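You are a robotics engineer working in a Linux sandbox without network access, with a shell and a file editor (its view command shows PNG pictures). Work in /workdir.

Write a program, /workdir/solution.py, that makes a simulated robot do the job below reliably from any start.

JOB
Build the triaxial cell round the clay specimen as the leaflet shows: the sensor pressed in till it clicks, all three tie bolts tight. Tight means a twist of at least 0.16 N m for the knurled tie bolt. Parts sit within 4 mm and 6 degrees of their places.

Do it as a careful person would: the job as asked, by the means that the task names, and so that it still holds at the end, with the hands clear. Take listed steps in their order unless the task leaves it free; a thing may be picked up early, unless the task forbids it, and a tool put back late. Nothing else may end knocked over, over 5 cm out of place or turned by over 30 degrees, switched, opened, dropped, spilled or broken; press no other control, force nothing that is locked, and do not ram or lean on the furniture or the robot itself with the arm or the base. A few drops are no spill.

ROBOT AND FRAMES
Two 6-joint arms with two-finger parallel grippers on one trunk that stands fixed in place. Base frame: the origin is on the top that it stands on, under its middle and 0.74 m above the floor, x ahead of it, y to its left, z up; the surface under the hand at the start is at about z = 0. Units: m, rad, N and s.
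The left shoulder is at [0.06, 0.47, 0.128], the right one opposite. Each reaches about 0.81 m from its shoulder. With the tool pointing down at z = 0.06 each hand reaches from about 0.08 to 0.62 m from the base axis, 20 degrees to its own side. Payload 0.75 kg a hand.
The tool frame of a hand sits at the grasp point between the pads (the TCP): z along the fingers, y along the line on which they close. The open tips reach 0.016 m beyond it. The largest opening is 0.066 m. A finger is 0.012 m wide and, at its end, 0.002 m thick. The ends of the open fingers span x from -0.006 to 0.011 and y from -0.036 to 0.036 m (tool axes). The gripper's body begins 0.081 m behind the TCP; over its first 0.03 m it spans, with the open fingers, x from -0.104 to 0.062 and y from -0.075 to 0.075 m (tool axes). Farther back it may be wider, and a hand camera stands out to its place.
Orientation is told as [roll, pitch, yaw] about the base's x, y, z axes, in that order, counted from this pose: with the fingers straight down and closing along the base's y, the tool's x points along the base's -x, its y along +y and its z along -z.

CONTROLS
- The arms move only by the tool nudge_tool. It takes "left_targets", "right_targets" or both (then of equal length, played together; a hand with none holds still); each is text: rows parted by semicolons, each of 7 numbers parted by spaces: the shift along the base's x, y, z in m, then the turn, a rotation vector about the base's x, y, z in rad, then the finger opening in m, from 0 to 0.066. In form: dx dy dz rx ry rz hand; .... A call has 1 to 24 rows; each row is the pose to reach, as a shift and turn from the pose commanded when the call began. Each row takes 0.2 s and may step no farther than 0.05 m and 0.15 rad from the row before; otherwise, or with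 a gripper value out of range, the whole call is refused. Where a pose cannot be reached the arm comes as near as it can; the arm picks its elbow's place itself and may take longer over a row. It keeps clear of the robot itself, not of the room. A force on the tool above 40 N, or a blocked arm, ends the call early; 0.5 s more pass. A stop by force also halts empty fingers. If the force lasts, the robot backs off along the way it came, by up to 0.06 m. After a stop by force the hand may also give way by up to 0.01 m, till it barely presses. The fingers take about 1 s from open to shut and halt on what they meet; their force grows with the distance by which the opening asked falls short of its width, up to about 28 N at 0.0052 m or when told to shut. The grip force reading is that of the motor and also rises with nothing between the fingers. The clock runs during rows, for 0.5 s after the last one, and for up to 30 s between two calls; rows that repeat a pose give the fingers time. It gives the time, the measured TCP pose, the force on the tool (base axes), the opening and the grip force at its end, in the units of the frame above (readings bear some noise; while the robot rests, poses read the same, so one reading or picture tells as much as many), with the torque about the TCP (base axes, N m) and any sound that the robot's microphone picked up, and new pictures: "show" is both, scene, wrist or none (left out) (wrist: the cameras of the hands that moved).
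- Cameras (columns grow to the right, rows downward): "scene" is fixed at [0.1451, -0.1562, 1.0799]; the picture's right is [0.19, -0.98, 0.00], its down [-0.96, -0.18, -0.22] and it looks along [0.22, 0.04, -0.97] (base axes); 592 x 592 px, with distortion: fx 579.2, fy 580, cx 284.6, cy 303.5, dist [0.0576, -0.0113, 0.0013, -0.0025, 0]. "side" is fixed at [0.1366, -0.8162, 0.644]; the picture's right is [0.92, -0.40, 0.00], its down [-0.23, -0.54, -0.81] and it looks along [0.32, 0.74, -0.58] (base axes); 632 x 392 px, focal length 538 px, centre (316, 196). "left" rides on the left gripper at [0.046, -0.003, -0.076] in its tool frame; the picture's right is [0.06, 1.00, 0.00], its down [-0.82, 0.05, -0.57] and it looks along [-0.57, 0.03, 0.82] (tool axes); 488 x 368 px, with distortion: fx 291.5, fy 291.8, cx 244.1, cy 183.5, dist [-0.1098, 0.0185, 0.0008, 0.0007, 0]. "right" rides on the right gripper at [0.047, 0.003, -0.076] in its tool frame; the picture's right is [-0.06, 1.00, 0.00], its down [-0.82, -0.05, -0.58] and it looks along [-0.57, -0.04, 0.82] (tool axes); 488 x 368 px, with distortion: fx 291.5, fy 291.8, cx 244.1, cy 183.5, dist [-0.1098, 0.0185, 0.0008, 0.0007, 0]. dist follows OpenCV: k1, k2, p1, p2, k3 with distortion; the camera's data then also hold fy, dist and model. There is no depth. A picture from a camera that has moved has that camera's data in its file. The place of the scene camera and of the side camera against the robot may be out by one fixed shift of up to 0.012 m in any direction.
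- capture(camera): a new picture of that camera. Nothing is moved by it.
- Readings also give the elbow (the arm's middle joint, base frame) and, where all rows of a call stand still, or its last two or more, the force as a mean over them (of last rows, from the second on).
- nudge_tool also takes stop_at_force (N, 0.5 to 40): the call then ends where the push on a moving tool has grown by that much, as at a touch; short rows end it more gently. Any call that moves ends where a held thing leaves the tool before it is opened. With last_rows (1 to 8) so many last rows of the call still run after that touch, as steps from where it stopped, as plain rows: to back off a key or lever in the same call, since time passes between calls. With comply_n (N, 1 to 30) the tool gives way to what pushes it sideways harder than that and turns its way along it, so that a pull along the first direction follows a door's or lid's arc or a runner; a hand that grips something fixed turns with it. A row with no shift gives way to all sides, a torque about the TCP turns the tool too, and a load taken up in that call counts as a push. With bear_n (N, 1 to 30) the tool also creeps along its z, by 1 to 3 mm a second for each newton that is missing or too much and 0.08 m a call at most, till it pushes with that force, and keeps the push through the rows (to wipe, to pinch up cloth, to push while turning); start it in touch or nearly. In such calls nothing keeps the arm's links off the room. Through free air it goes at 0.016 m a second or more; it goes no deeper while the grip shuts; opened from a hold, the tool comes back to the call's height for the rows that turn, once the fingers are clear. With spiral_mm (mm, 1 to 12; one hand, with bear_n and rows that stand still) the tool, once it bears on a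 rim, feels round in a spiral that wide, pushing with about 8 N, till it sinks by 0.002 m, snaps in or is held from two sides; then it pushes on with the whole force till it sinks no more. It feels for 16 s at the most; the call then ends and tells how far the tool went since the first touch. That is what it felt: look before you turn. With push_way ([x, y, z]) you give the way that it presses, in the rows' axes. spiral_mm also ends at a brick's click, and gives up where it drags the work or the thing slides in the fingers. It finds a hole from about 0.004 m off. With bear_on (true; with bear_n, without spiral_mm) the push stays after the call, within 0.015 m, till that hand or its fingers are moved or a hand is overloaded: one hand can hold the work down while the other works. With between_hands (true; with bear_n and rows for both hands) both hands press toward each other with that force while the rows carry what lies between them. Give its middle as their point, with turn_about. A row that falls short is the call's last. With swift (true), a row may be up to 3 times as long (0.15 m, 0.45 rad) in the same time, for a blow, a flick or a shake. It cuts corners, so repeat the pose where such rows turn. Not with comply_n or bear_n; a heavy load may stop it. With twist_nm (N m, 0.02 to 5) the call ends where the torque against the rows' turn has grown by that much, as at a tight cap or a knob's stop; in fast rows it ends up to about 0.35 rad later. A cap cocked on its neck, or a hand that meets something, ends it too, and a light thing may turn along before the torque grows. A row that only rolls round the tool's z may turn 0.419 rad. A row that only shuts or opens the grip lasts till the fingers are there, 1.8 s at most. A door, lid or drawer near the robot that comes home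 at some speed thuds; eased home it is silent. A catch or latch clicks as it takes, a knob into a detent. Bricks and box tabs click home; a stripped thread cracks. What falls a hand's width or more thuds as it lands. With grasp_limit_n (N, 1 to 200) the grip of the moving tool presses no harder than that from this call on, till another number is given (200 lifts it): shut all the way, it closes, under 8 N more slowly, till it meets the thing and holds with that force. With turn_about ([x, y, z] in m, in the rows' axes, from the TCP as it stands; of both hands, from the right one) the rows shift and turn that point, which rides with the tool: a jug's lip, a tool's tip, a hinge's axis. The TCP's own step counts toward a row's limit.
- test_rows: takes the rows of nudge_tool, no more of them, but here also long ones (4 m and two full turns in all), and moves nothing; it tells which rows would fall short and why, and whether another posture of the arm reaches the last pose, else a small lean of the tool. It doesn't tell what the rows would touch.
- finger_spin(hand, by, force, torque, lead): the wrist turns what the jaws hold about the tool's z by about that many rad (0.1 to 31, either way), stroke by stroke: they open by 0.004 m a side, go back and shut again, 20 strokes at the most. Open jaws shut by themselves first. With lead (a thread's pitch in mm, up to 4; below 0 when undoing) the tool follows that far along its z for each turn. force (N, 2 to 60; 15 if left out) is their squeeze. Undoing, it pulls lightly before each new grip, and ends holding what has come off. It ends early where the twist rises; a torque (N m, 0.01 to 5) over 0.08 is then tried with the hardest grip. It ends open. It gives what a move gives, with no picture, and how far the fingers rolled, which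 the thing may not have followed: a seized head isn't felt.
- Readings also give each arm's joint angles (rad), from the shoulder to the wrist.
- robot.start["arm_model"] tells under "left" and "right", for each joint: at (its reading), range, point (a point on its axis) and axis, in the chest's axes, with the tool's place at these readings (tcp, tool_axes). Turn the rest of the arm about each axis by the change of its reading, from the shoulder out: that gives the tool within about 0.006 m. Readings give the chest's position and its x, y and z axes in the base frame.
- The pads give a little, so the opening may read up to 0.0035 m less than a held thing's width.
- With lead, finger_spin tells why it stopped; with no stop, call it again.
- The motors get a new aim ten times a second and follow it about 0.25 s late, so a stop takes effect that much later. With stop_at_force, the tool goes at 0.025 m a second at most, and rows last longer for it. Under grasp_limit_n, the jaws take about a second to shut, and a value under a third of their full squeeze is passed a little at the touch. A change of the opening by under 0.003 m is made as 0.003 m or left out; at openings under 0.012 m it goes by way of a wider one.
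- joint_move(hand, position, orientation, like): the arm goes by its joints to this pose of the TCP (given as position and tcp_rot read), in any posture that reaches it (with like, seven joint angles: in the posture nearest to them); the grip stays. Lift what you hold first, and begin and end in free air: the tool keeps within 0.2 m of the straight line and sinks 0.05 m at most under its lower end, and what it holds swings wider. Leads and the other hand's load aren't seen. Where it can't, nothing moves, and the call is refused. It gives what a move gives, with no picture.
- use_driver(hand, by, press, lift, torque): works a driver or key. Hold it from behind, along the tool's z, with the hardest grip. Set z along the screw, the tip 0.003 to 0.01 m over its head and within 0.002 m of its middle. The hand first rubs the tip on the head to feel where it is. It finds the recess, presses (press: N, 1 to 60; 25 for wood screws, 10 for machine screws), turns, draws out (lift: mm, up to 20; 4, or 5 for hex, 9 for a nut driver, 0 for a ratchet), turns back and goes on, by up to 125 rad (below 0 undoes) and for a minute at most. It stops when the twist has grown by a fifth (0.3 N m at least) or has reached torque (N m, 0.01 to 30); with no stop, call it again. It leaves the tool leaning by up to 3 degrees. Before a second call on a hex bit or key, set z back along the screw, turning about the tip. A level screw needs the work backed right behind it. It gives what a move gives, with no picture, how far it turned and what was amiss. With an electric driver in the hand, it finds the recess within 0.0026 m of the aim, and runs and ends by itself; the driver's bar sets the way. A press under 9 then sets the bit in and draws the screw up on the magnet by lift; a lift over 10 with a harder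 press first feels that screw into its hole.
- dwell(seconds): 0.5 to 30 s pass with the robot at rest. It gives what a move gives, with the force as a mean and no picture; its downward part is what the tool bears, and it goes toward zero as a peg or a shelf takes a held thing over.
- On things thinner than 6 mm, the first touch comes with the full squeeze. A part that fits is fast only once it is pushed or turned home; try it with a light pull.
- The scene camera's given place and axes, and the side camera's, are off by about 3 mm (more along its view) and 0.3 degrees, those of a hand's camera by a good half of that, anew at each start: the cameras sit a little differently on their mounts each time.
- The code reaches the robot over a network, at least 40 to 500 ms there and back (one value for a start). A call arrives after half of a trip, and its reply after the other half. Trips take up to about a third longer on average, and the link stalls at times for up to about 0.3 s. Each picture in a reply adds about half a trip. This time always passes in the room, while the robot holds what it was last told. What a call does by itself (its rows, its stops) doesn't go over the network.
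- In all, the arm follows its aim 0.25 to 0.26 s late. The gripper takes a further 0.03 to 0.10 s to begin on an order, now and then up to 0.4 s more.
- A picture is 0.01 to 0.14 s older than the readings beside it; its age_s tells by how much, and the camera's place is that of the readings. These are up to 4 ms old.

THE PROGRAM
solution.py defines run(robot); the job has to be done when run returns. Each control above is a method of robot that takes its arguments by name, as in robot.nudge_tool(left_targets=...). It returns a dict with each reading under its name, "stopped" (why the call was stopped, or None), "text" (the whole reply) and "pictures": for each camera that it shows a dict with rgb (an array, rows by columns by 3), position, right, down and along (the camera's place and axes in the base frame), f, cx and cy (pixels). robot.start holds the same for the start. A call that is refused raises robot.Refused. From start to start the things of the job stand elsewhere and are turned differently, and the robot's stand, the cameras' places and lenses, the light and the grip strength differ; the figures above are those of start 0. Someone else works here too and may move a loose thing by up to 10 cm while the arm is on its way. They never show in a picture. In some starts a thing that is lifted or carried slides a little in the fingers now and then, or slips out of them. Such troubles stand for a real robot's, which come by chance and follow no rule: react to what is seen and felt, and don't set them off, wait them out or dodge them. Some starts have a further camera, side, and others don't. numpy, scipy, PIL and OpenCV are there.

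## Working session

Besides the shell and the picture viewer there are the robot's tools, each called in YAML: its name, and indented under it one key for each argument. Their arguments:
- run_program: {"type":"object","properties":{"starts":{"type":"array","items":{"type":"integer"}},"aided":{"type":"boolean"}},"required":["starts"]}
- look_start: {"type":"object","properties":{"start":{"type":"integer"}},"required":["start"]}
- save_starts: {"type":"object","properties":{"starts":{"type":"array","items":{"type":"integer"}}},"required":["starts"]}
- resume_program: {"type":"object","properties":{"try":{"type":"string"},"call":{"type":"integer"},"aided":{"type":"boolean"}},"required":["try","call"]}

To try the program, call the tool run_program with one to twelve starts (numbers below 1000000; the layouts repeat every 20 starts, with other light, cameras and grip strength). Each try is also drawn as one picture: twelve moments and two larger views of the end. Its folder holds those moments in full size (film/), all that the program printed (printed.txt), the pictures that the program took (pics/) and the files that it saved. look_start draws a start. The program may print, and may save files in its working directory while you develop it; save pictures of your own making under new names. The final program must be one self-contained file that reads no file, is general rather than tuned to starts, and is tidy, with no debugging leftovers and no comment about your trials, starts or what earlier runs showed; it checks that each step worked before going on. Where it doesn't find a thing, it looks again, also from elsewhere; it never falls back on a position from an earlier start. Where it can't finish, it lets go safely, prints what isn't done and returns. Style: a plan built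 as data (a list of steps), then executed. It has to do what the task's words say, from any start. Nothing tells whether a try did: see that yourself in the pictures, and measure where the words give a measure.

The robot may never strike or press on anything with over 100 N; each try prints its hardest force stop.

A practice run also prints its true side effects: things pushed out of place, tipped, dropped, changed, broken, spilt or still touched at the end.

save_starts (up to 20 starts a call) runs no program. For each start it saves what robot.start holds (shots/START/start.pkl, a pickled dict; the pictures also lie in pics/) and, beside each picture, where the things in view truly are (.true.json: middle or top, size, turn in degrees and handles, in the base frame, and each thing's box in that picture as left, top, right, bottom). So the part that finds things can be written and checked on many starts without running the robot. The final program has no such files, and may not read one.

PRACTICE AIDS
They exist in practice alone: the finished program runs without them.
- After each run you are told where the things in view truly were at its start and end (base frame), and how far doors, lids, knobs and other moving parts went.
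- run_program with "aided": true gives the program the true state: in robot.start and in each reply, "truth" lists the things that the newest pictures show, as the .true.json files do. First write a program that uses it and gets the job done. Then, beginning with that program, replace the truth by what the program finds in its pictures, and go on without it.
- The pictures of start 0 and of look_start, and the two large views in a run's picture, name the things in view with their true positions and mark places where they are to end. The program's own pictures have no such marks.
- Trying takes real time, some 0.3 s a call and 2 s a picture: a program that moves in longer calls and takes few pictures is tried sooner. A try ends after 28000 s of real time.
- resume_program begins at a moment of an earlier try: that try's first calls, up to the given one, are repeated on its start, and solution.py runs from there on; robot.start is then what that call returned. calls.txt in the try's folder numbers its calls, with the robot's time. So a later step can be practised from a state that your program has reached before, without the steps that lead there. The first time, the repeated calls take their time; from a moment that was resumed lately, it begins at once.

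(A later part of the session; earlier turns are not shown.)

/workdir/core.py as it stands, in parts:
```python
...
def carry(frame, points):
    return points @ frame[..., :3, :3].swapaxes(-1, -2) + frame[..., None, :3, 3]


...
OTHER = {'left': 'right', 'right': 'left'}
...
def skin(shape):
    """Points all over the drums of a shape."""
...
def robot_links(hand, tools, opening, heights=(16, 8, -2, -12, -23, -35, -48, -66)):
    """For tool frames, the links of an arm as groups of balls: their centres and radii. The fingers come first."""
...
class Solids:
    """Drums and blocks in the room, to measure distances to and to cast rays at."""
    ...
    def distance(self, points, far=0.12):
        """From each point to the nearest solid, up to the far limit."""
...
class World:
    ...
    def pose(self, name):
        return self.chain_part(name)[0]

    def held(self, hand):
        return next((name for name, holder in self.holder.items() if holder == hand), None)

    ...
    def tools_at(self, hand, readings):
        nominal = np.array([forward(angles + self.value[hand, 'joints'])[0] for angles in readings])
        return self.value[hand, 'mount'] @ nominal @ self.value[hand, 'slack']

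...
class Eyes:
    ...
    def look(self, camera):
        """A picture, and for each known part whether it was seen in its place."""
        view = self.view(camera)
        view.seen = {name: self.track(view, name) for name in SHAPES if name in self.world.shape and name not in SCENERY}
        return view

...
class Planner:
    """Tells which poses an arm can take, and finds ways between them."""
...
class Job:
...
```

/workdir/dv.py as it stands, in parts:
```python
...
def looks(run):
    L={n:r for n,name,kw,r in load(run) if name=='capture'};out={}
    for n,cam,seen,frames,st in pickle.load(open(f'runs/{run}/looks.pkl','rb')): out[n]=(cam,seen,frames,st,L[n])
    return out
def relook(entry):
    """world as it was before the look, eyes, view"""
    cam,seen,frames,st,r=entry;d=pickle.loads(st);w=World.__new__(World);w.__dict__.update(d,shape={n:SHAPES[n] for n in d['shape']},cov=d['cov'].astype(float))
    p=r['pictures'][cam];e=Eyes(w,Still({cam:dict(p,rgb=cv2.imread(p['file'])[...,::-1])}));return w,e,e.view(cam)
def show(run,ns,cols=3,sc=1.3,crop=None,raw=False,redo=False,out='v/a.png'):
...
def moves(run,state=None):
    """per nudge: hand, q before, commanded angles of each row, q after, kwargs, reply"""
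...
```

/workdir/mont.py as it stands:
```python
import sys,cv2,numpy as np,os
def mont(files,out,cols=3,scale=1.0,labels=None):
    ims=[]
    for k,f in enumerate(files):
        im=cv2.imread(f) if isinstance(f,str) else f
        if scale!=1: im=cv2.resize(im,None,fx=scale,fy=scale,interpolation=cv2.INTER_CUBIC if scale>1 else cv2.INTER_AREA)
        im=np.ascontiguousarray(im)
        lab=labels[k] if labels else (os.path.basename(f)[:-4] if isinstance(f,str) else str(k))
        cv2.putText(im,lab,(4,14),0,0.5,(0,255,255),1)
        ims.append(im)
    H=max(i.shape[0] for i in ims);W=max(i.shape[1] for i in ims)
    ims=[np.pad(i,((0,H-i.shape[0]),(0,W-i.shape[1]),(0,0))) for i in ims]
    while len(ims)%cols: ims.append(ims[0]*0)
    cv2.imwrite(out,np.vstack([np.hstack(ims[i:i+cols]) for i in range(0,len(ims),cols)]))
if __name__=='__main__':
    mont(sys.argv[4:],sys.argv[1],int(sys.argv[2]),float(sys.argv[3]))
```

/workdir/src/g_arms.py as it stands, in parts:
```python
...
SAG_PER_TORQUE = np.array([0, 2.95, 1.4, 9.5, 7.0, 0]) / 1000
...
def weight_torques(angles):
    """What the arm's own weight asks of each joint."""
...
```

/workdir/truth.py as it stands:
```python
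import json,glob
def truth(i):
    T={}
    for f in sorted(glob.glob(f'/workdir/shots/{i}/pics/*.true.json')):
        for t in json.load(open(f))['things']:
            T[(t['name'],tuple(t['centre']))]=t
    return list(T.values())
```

```bash
cd /workdir && ./dl 018_start18; python3 - <<'E'
from dv import *
show('018_start18',[343,344,347,348,351,352],cols=3,sc=1.3)
E
```

```text
STEP 7 bolt 1 call 329 cpu 1|
TAKE bolt 1 right cost 1.0 [19.6 7.1]| 330 r 10@622 [ 0.3 -0.5 1.3] | 331 R: b1 | 332 r 5@626 [ 0.1 -1.2 -0. ] | 333 R: b1 | 334 r 3@628 [-0.5 0.2 -0.3] | 335 R: b1 | 336 grip r 0 -> 27.0 32.9 | 337 r 5@633 [-0.4 -0.1 -0.1] | 338 R: b1 | in hand vs plan [ 0.4 -0.2 0.4 0.4 -2.7 -0.2]| 339 l 14@639 [0.1 0.5 0.7] | 340 r 15@645 [-0.3 1.3 -1.8] | 341 R: be b1 BAD head| 342 L: be b1 BAD head sensor tube| 343 r 2@648 [-0.6 0.9 0.7] | 344 R: be b1 BAD head| 345 L: be sr b1 BAD head tube| 346 r 1@651 [ 1. -0.1 0.9] | 347 R: be b1 BAD head| 348 L: be b1 BAD head sensor tube| 349 r 2@654 [0.3 0.5 0.3] | 350 R: be hd b1 | 351 L: be hd sr te b1 | 352 r 1@656 [-0.1 -0.1 0.5] | 353 R: be hd b1 | 354 L: be hd sr te b1 | offset bolt 1 [-0.1 -0.5 0.2] lean 0.1| 355 r 2@660 [-0.9 0.3 -0.7] | 356 R: be hd b1 | 357 L: be hd sr te | offset bolt 1 [-0.5 0.6 -1.5] lean 0.2| 358 r 1@662 [-1.1 0.1 0.6] | 359 R: be hd b1 | 360 L: be hd sr te | offset bolt 1 [-0.5 1.6 -2. ] lean 0.5| 361 r 1@665 [-1. 0.3 2.2] | 362 R: be hd b1 | 363 L: be hd sr te | offset bolt 1 [-0.6 1.2 -2.3] lean 0.4|
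```

View /workdir/v/a.png

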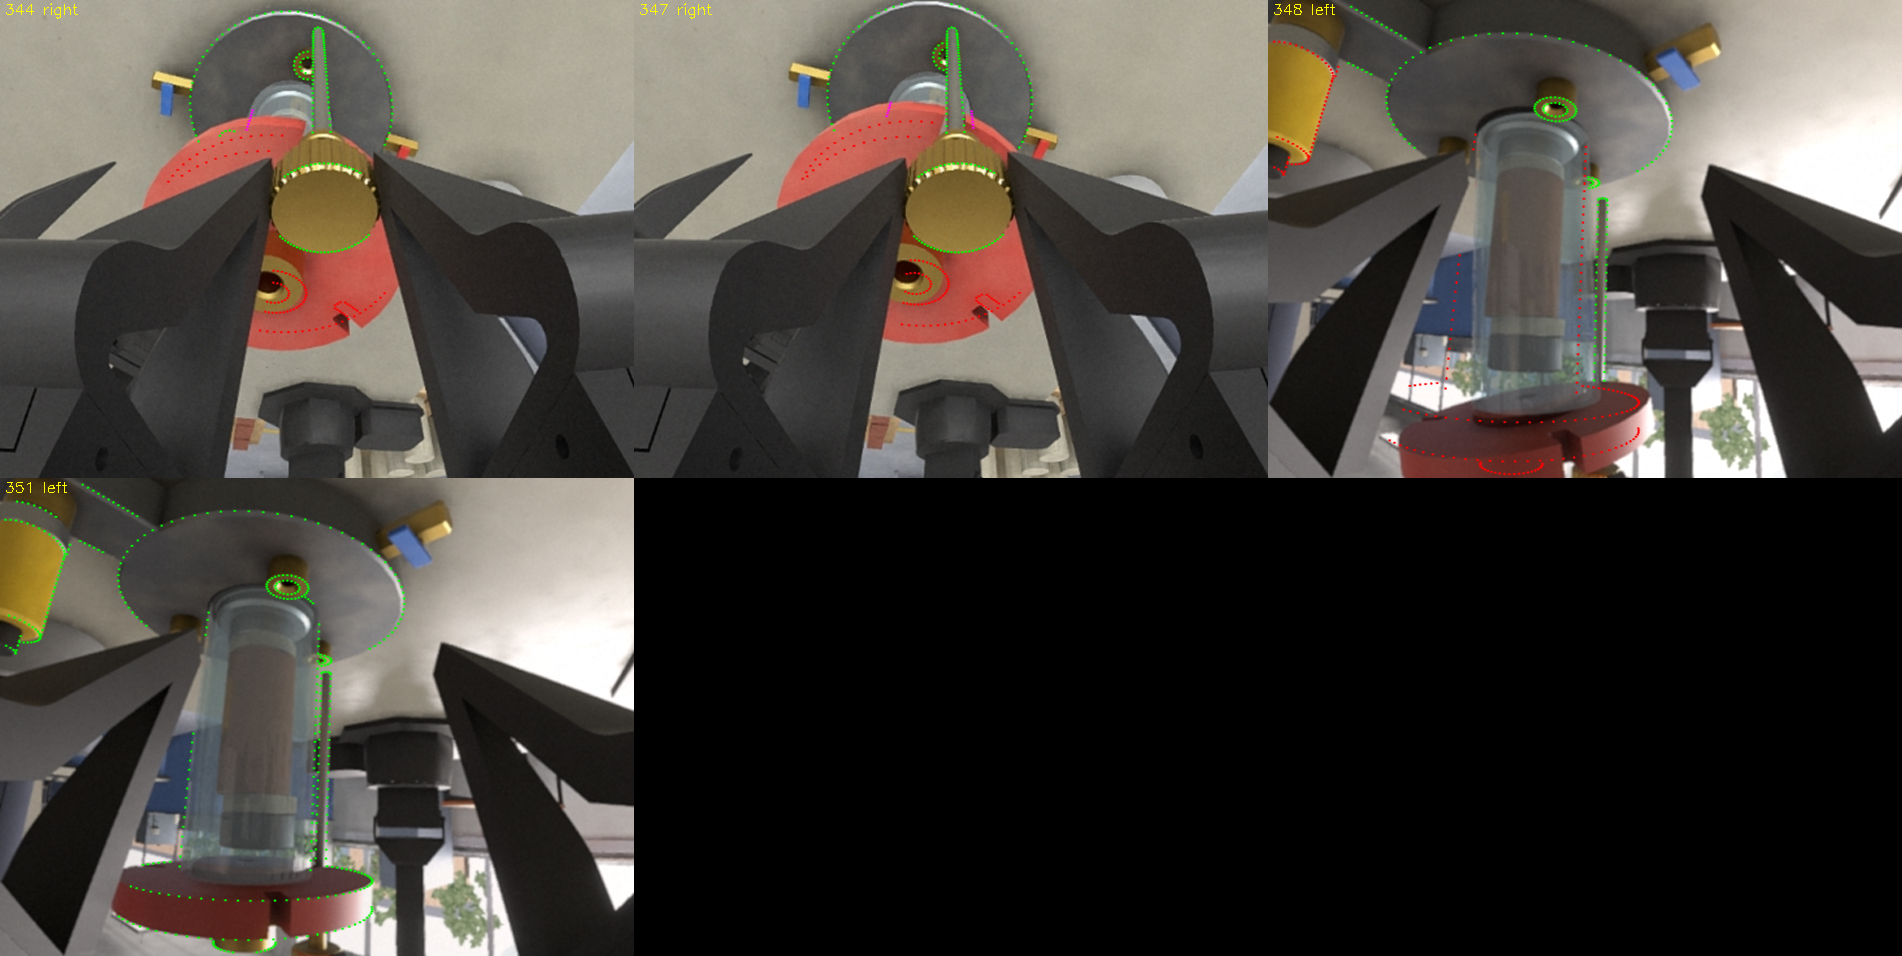

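```bash
cd /workdir && ls runs/018_start18/film; cat > t_p.py <<'E'
from dv import *
K=looks('018_start18')
w,e,v=relook(K[341]);pl=Planner(w)
for n,h,q0,C,q1,kw,r in moves('018_start18','017_start18/state_328.pkl'):
    if n in(339,340):
        T=w.tools_at(h,np.array([c+SAG_PER_TORQUE*weight_torques(c) for c in C]))
        S=Solids([(w.shape[k],w.pose(k)) for k in('head','tube')])
        print(n,h)
        for t in T:
            links=robot_links(h,t,w.opening[h])
            if w.held(h): links.append((carry(t@w.value[w.held(h)],skin(w.shape[w.held(h)])),0))
            print((t[:3,3]-w.pose('base')[:3,3])*1000,np.array([(S.distance(c)-rr).min() for c,rr in links])*1000)
E
python3 t_p.py; python3 - <<'E'
from dv import *
import glob
f=sorted(glob.glob('runs/018_start18/film/*.png'))
mont([cv2.imread(x) for x in f[4:8]],'v/a.png',2,1,[x[-12:] for x in f[4:8]])
E
```

```text
00_469s.png
01_494s.png
02_494s.png
03_520s.png
04_549s.png
05_549s.png
06_579s.png
07_579s.png
08_613s.png
09_645s.png
10_645s.png
11_668s.png
339 left
[ -3.6  18.7 249.4] [ 52.   53.6 102.  106.   95.   78.   68.   78. ]
[ -0.8  19.5 246.4] [ 49.1  51.8 102.  106.   95.   78.   68.   78. ]
[  3.2  20.6 242.4] [ 45.2  49.5 102.  106.   95.   78.   68.   78. ]
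[  9.2  22.5 236.8] [ 39.9  47.  102.  106.   95.   78.   68.   78. ]
[ 17.9  25.2 229.5] [ 33.6  41.3 102.  106.   95.   78.   68.   78. ]
[ 23.6  27.2 225.5] [ 30.9  37.  102.  106.   95.   78.   68.   78. ]
[ 29.3  29.1 221.6] [ 28.8  33.3 102.  106.   95.   78.   68.   78. ]
[ 36.3  31.5 218. ] [ 28.7  31.2 102.  106.   95.   78.   68.   78. ]
[ 43.3  33.9 214.4] [ 30.5  30.5 102.  106.   95.   78.   68.   78. ]
[ 51.4  36.7 211.9] [ 31.9  32.5 102.  106.   95.   78.   68.   78. ]
[ 59.5  39.5 209.4] [ 29.8  34.8 102.  106.   95.   78.   68.   78. ]
[ 68.3  42.5 208.3] [ 31.   39.9 102.  106.   95.   78.   68.   78. ]
[ 77.1  45.5 207.1] [ 34.6  45.4 102.  106.   95.   78.   68.   78. ]
[ 90.7  48.6 195.9] [ 33.8  51.  102.  106.   95.   78.   68.   78. ]
[ 90.2  45.8 158.7] [ 25.2  46.8  96.3 106.   95.   78.   68.   78. ]
[ 89.7  46.5 129.9] [ 36.4  56.6  81.  106.   82.6  78.   68.   78. ]
[ 88.9  48.3 109.6] [ 44.5  64.   74.7 106.   64.9  78.   68.   78. ]
[88.1 50.1 96.3] [ 49.8  68.3  72.9 106.   53.9  78.   68.   78. ]
[87.4 51.6 87. ] [ 53.9  71.1  72.8 106.   46.7  78.   68.   78. ]
[87.4 51.6 87. ] [ 53.9  71.1  72.8 106.   46.7  78.   68.   78. ]
[87.4 51.6 87. ] [ 53.9  71.1  72.8 106.   46.7  78.   68.   78. ]
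[ 88.7  50.3 100.2] [ 49.5  66.6  73.8 106.   56.8  78.   68.   78. ]
340 right
[ 280.7 -187.9  242.8] [120. 120. 102. 106.  95.  78.  68.  78. 120.]
[ 275.1 -190.6  245.8] [120. 120. 102. 106.  95.  78.  68.  78. 120.]
[ 267.5 -194.4  249.7] [120. 120. 102. 106.  95.  78.  68.  78. 120.]
[ 256.  -200.1  255.3] [120. 120. 102. 106.  95.  78.  68.  78. 120.]
[ 239.4 -208.4  262.6] [120. 120. 102. 106.  95.  78.  68.  78. 120.]
[ 217.5 -218.8  271. ] [120. 120. 102. 106.  95.  78.  68.  78. 120.]
[ 195.5 -188.5  267.2] [120. 120. 102. 106.  95.  78.  68.  78. 120.]
[ 181.4 -174.1  264.9] [120. 120. 102. 106.  95.  78.  68.  78. 120.]
[ 167.3 -159.6  262.6] [120. 120. 102. 106.  95.  78.  68.  78. 120.]
[ 151.4 -146.6  260.1] [120. 120. 102. 106.  95.  78.  68.  78. 120.]
[ 135.4 -133.5  257.5] [120. 120. 102. 106.  95.  78.  68.  78. 120.]
[ 118.9 -122.9  255. ] [120.  120.  102.  106.   95.   78.   68.   78.  111.5]
[ 102.4 -112.3  252.4] [120.  104.  102.  106.   95.   78.   68.   78.   92.5]
[ 71.5 -96.8 247.5] [ 92.2  79.9 102.  106.   95.   78.   68.   78.   60.8]
[ 45.2 -86.5 243.3] [ 71.9  66.1 102.  106.   95.   78.   68.   78.   37.6]
[ 24.8 -80.2 240. ] [ 60.9  59.5 102.  106.   95.   78.   68.   78.   22.8]
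[ 10.4 -76.5 237.6] [ 55.8  56.3 102.  106.   95.   78.   68.   78.   15.3]
[  0.7 -74.5 236. ] [ 53.4  54.7 102.  106.   95.   78.   68.   78.   12.1]
[ -6.5 -73.2 234.8] [ 51.8  53.8 102.  106.   95.   78.   68.   78.   11. ]
[ -6.5 -73.2 234.8] [ 51.8  53.8 102.  106.   95.   78.   68.   78.   11. ]
[ -6.5 -73.2 234.8] [ 51.8  53.8 102.  106.   95.   78.   68.   78.   11. ]
[ -4.2 -71.3 231.9] [ 48.6  50.3 102.  106.   95.   78.   68.   78.    9.7]
```

View /workdir/v/a.png

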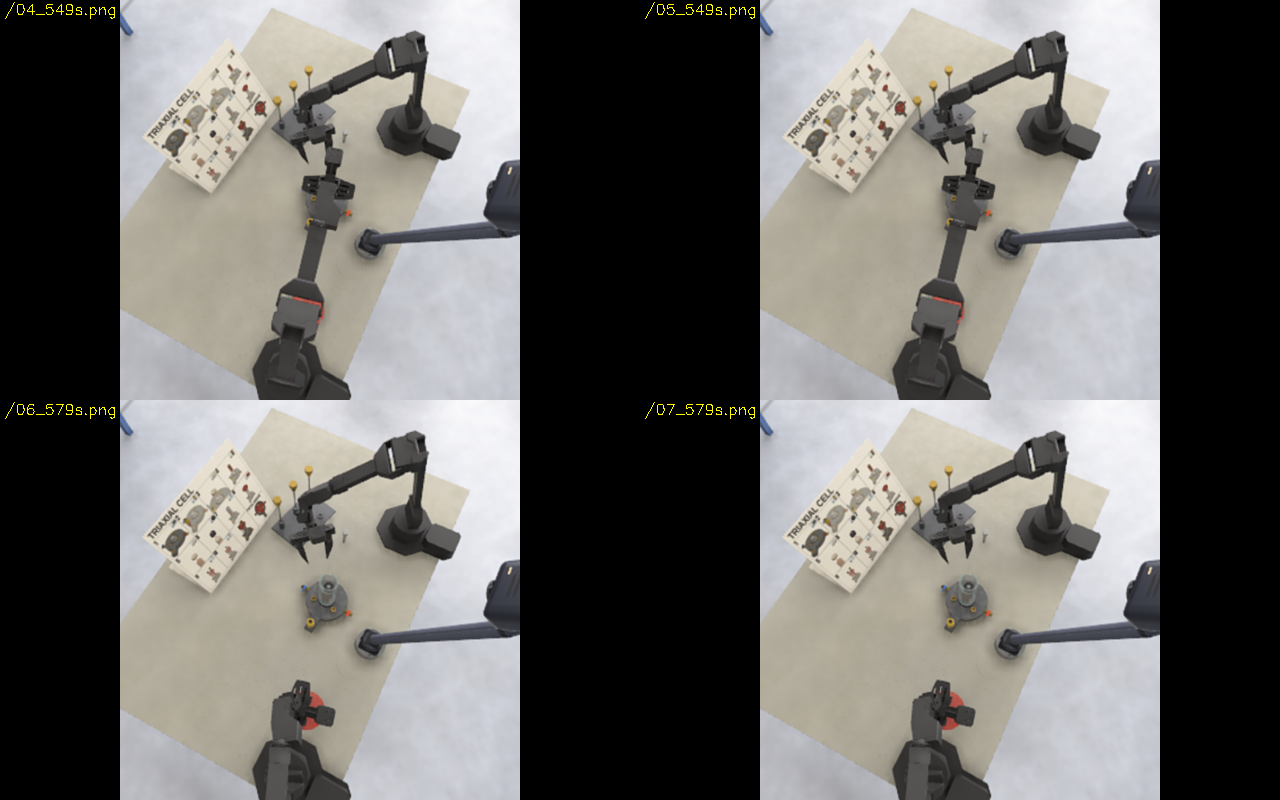

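```bash
cd /workdir && python3 - <<'E'
from dv import *
show('018_start18',[341,342,350,351],cols=2,sc=1.9,raw=True)
a=cv2.imread('v/a.png');b=cv2.imread('runs/018_start18/film/09_645s.png');c=cv2.imread('runs/018_start18/film/11_668s.png')
print(b.shape)
f=lambda b:cv2.resize(b[130:280,120:320],None,fx=4.6,fy=4.6,interpolation=cv2.INTER_CUBIC)
r=np.hstack([f(b),f(c)]);cv2.imwrite('v/a.png',np.vstack([a[:,:r.shape[1]],r]))
E
```

```text
(400, 640, 3)
```

View /workdir/v/a.png

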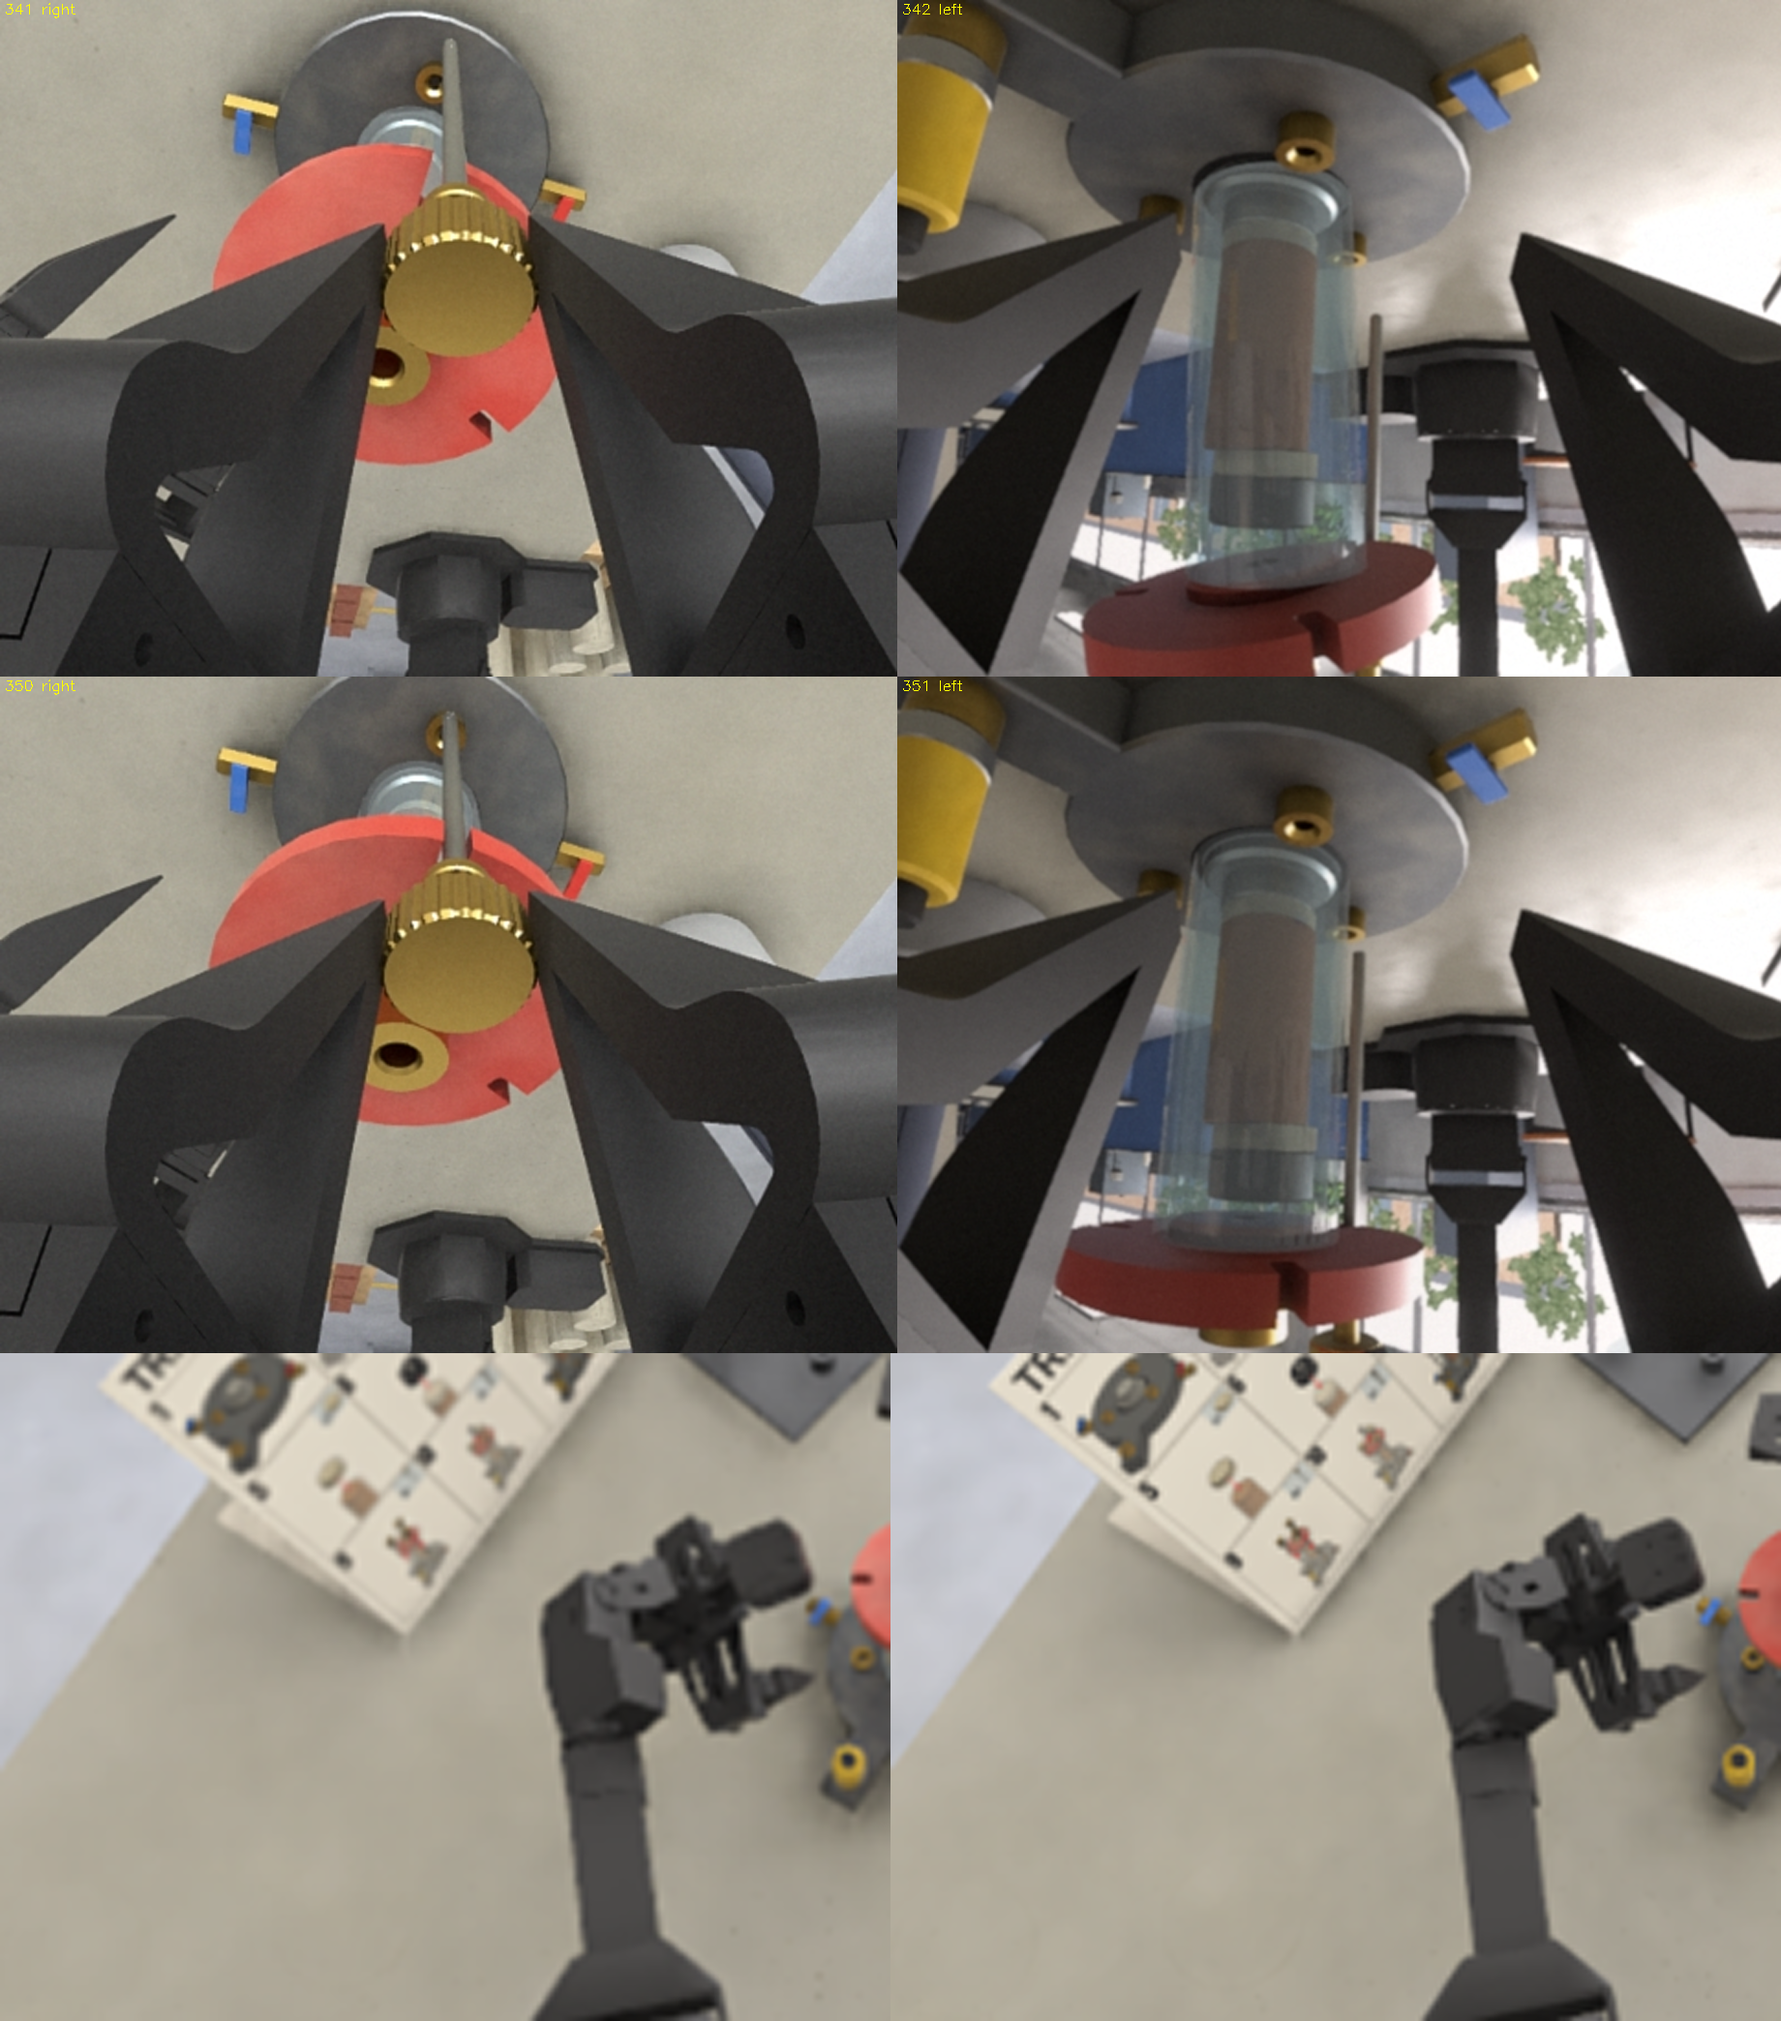

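```bash
cd /workdir && cat > tails/x.py <<'E'
_g = Job.go
def _go(self, hand, goal):
    if self.world.held(hand): self.eyes.look(OTHER[hand])
    _g(self, hand, goal)
    if self.world.held(hand):
        self.eyes.look(OTHER[hand]); self.eyes.look(hand); raise SystemExit
Job.go = _go
E
./mk "dict(last=8,state='017_start18/state_328.pkl')" tails/x.py
```

```text
(no output)
```

resume_program:
  try: "runs/017_start18"
  call: 328

```text
start 18: the program ran to its end; ended at 650 s after 17 calls; force stops 0; side effects: tx bolt is still touched; picture: runs/019_start18/film.png
truly, at the start (base frame, m): triaxial cell base middle [0.203, -0.048, 0.021], turned 176.0 degrees; porous stone middle [0.449, -0.1, 0.004], turned 11.0 degrees; clay specimen middle [0.389, -0.117, 0.035], turned 97.0 degrees; porous stone middle [0.223, 0.188, 0.004], turned 107.0 degrees; loading cap middle [0.431, 0.35, 0.008], turned -102.0 degrees; clear tube middle [0.301, 0.165, 0.066], turned 19.0 degrees; head plate middle [0.092, 0.287, 0.018], turned -157.0 degrees; loading ram middle [0.249, -0.316, 0.038], turned -90.0 degrees; pressure sensor middle [0.459, -0.499, 0.012], turned 102.0 degrees; knurled tie bolt middle [0.485, -0.262, 0.095], turned -104.0 degrees; knurled tie bolt middle [0.466, -0.34, 0.095], turned -104.0 degrees; knurled tie bolt middle [0.447, -0.418, 0.095], turned -104.0 degrees; bolt rack middle [0.426, -0.33, 0.024], turned -104.0 degrees; leaflet middle [0.66, -0.128, 0.133], turned -95.0 degrees
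truly, at the end (base frame, m): triaxial cell base middle [0.203, -0.048, 0.021], turned 176.0 degrees; porous stone middle [0.204, -0.078, 0.124], turned 32.0 degrees; clay specimen middle [0.203, -0.075, 0.085], turned 113.0 degrees; porous stone middle [0.201, -0.076, 0.046], turned -76.0 degrees; loading cap middle [0.202, -0.079, 0.136], turned -146.0 degrees; clear tube middle [0.203, -0.081, 0.092], turned 8.0 degrees; head plate middle [0.203, -0.084, 0.174], turned -66.0 degrees; pressure sensor middle [0.208, 0.035, 0.054], turned -176.0 degrees; knurled tie bolt middle [0.195, -0.144, 0.141], turned -44.0 degrees; knurled tie bolt middle [0.466, -0.34, 0.095], turned -104.0 degrees; knurled tie bolt middle [0.447, -0.418, 0.095], turned -104.0 degrees; bolt rack middle [0.426, -0.33, 0.024], turned -104.0 degrees; leaflet middle [0.66, -0.128, 0.133], turned -95.0 degrees
step 7 bolt 1 call 329
exit call 345
```

```bash
cd /workdir && ./dl 019_start18; python3 - <<'E'
from dv import *
show('019_start18',[340,342,343],cols=3,sc=1.3)
E
```

```text
STEP 7 bolt 1 call 329 cpu 0|
TAKE bolt 1 right cost 1.0 [19.6 7.1]| 330 r 10@622 [ 0.9 -0.4 2.7] | 331 R: b1 | 332 r 6@626 [-2. -0.9 -1.1] | 333 R: b1 | 334 r 1@628 [ 0.5 -0.6 -0.2] | 335 r 3@630 [ 1. -0.8 0.1] | 336 R: b1 | 337 grip r 0 -> 27.0 33.2 | 338 r 5@635 [ 0.2 0.4 -0.3] | 339 R: b1 | in hand vs plan [-0. -1.9 0.7 -9.3 1.4 2.4]| 340 l 14@641 [-1.9 0.4 1.5] | 341 L: be sr BAD head tube| 342 r 15@647 [-0.8 0.5 -1.2] | 343 L: be sr b1 BAD head tube| 344 R: be b1 BAD head|
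```

View /workdir/v/a.png

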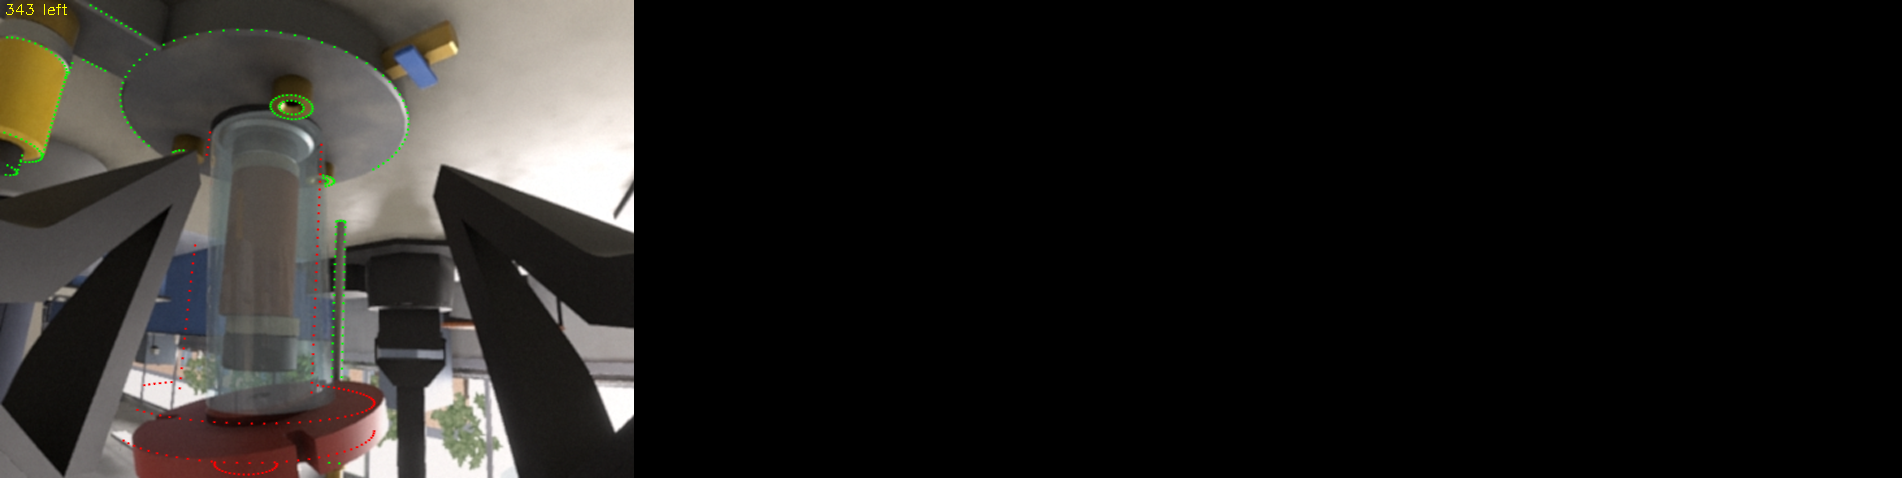

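```bash
cd /workdir && ls && ls runs && wc -l src/*.py
```

```text
arm.pkl
ba.pkl
ba.py
build.py
core.py
dl
dv.py
fit_fric.py
fit_q.py
kin.py
mk
mont.py
old
pics
plot.py
runs
shapefit.py
shots
solution.py
src
start0
sub.py
t.py
t2.py
t3.py
t_e.py
t_fric.py
t_hand.py
t_k.py
t_k2.py
t_k3.py
t_p.py
t_s.py
t_x.py
tails
truth.py
v
vis0.py
002_start0
003_start1
003_start16
003_start7
004_start3
005_start6
006_start4
007_start4
007_start9
008_start4
009_start4
010_start0
010_start7
011_start1
011_start12
011_start13
011_start14
011_start15
011_start17
011_start18
011_start3
011_start8
011_start9
012_start18
013_start18
014_start18
015_start18
016_start18
017_start18
018_start18
019_start18
  161 src/a_geometry.py
  193 src/b_shapes.py
  237 src/c_view.py
  134 src/d_world.py
  179 src/e_eyes.py
  165 src/f_planner.py
  152 src/g_arms.py
  345 src/h_job.py
 1566 total
```

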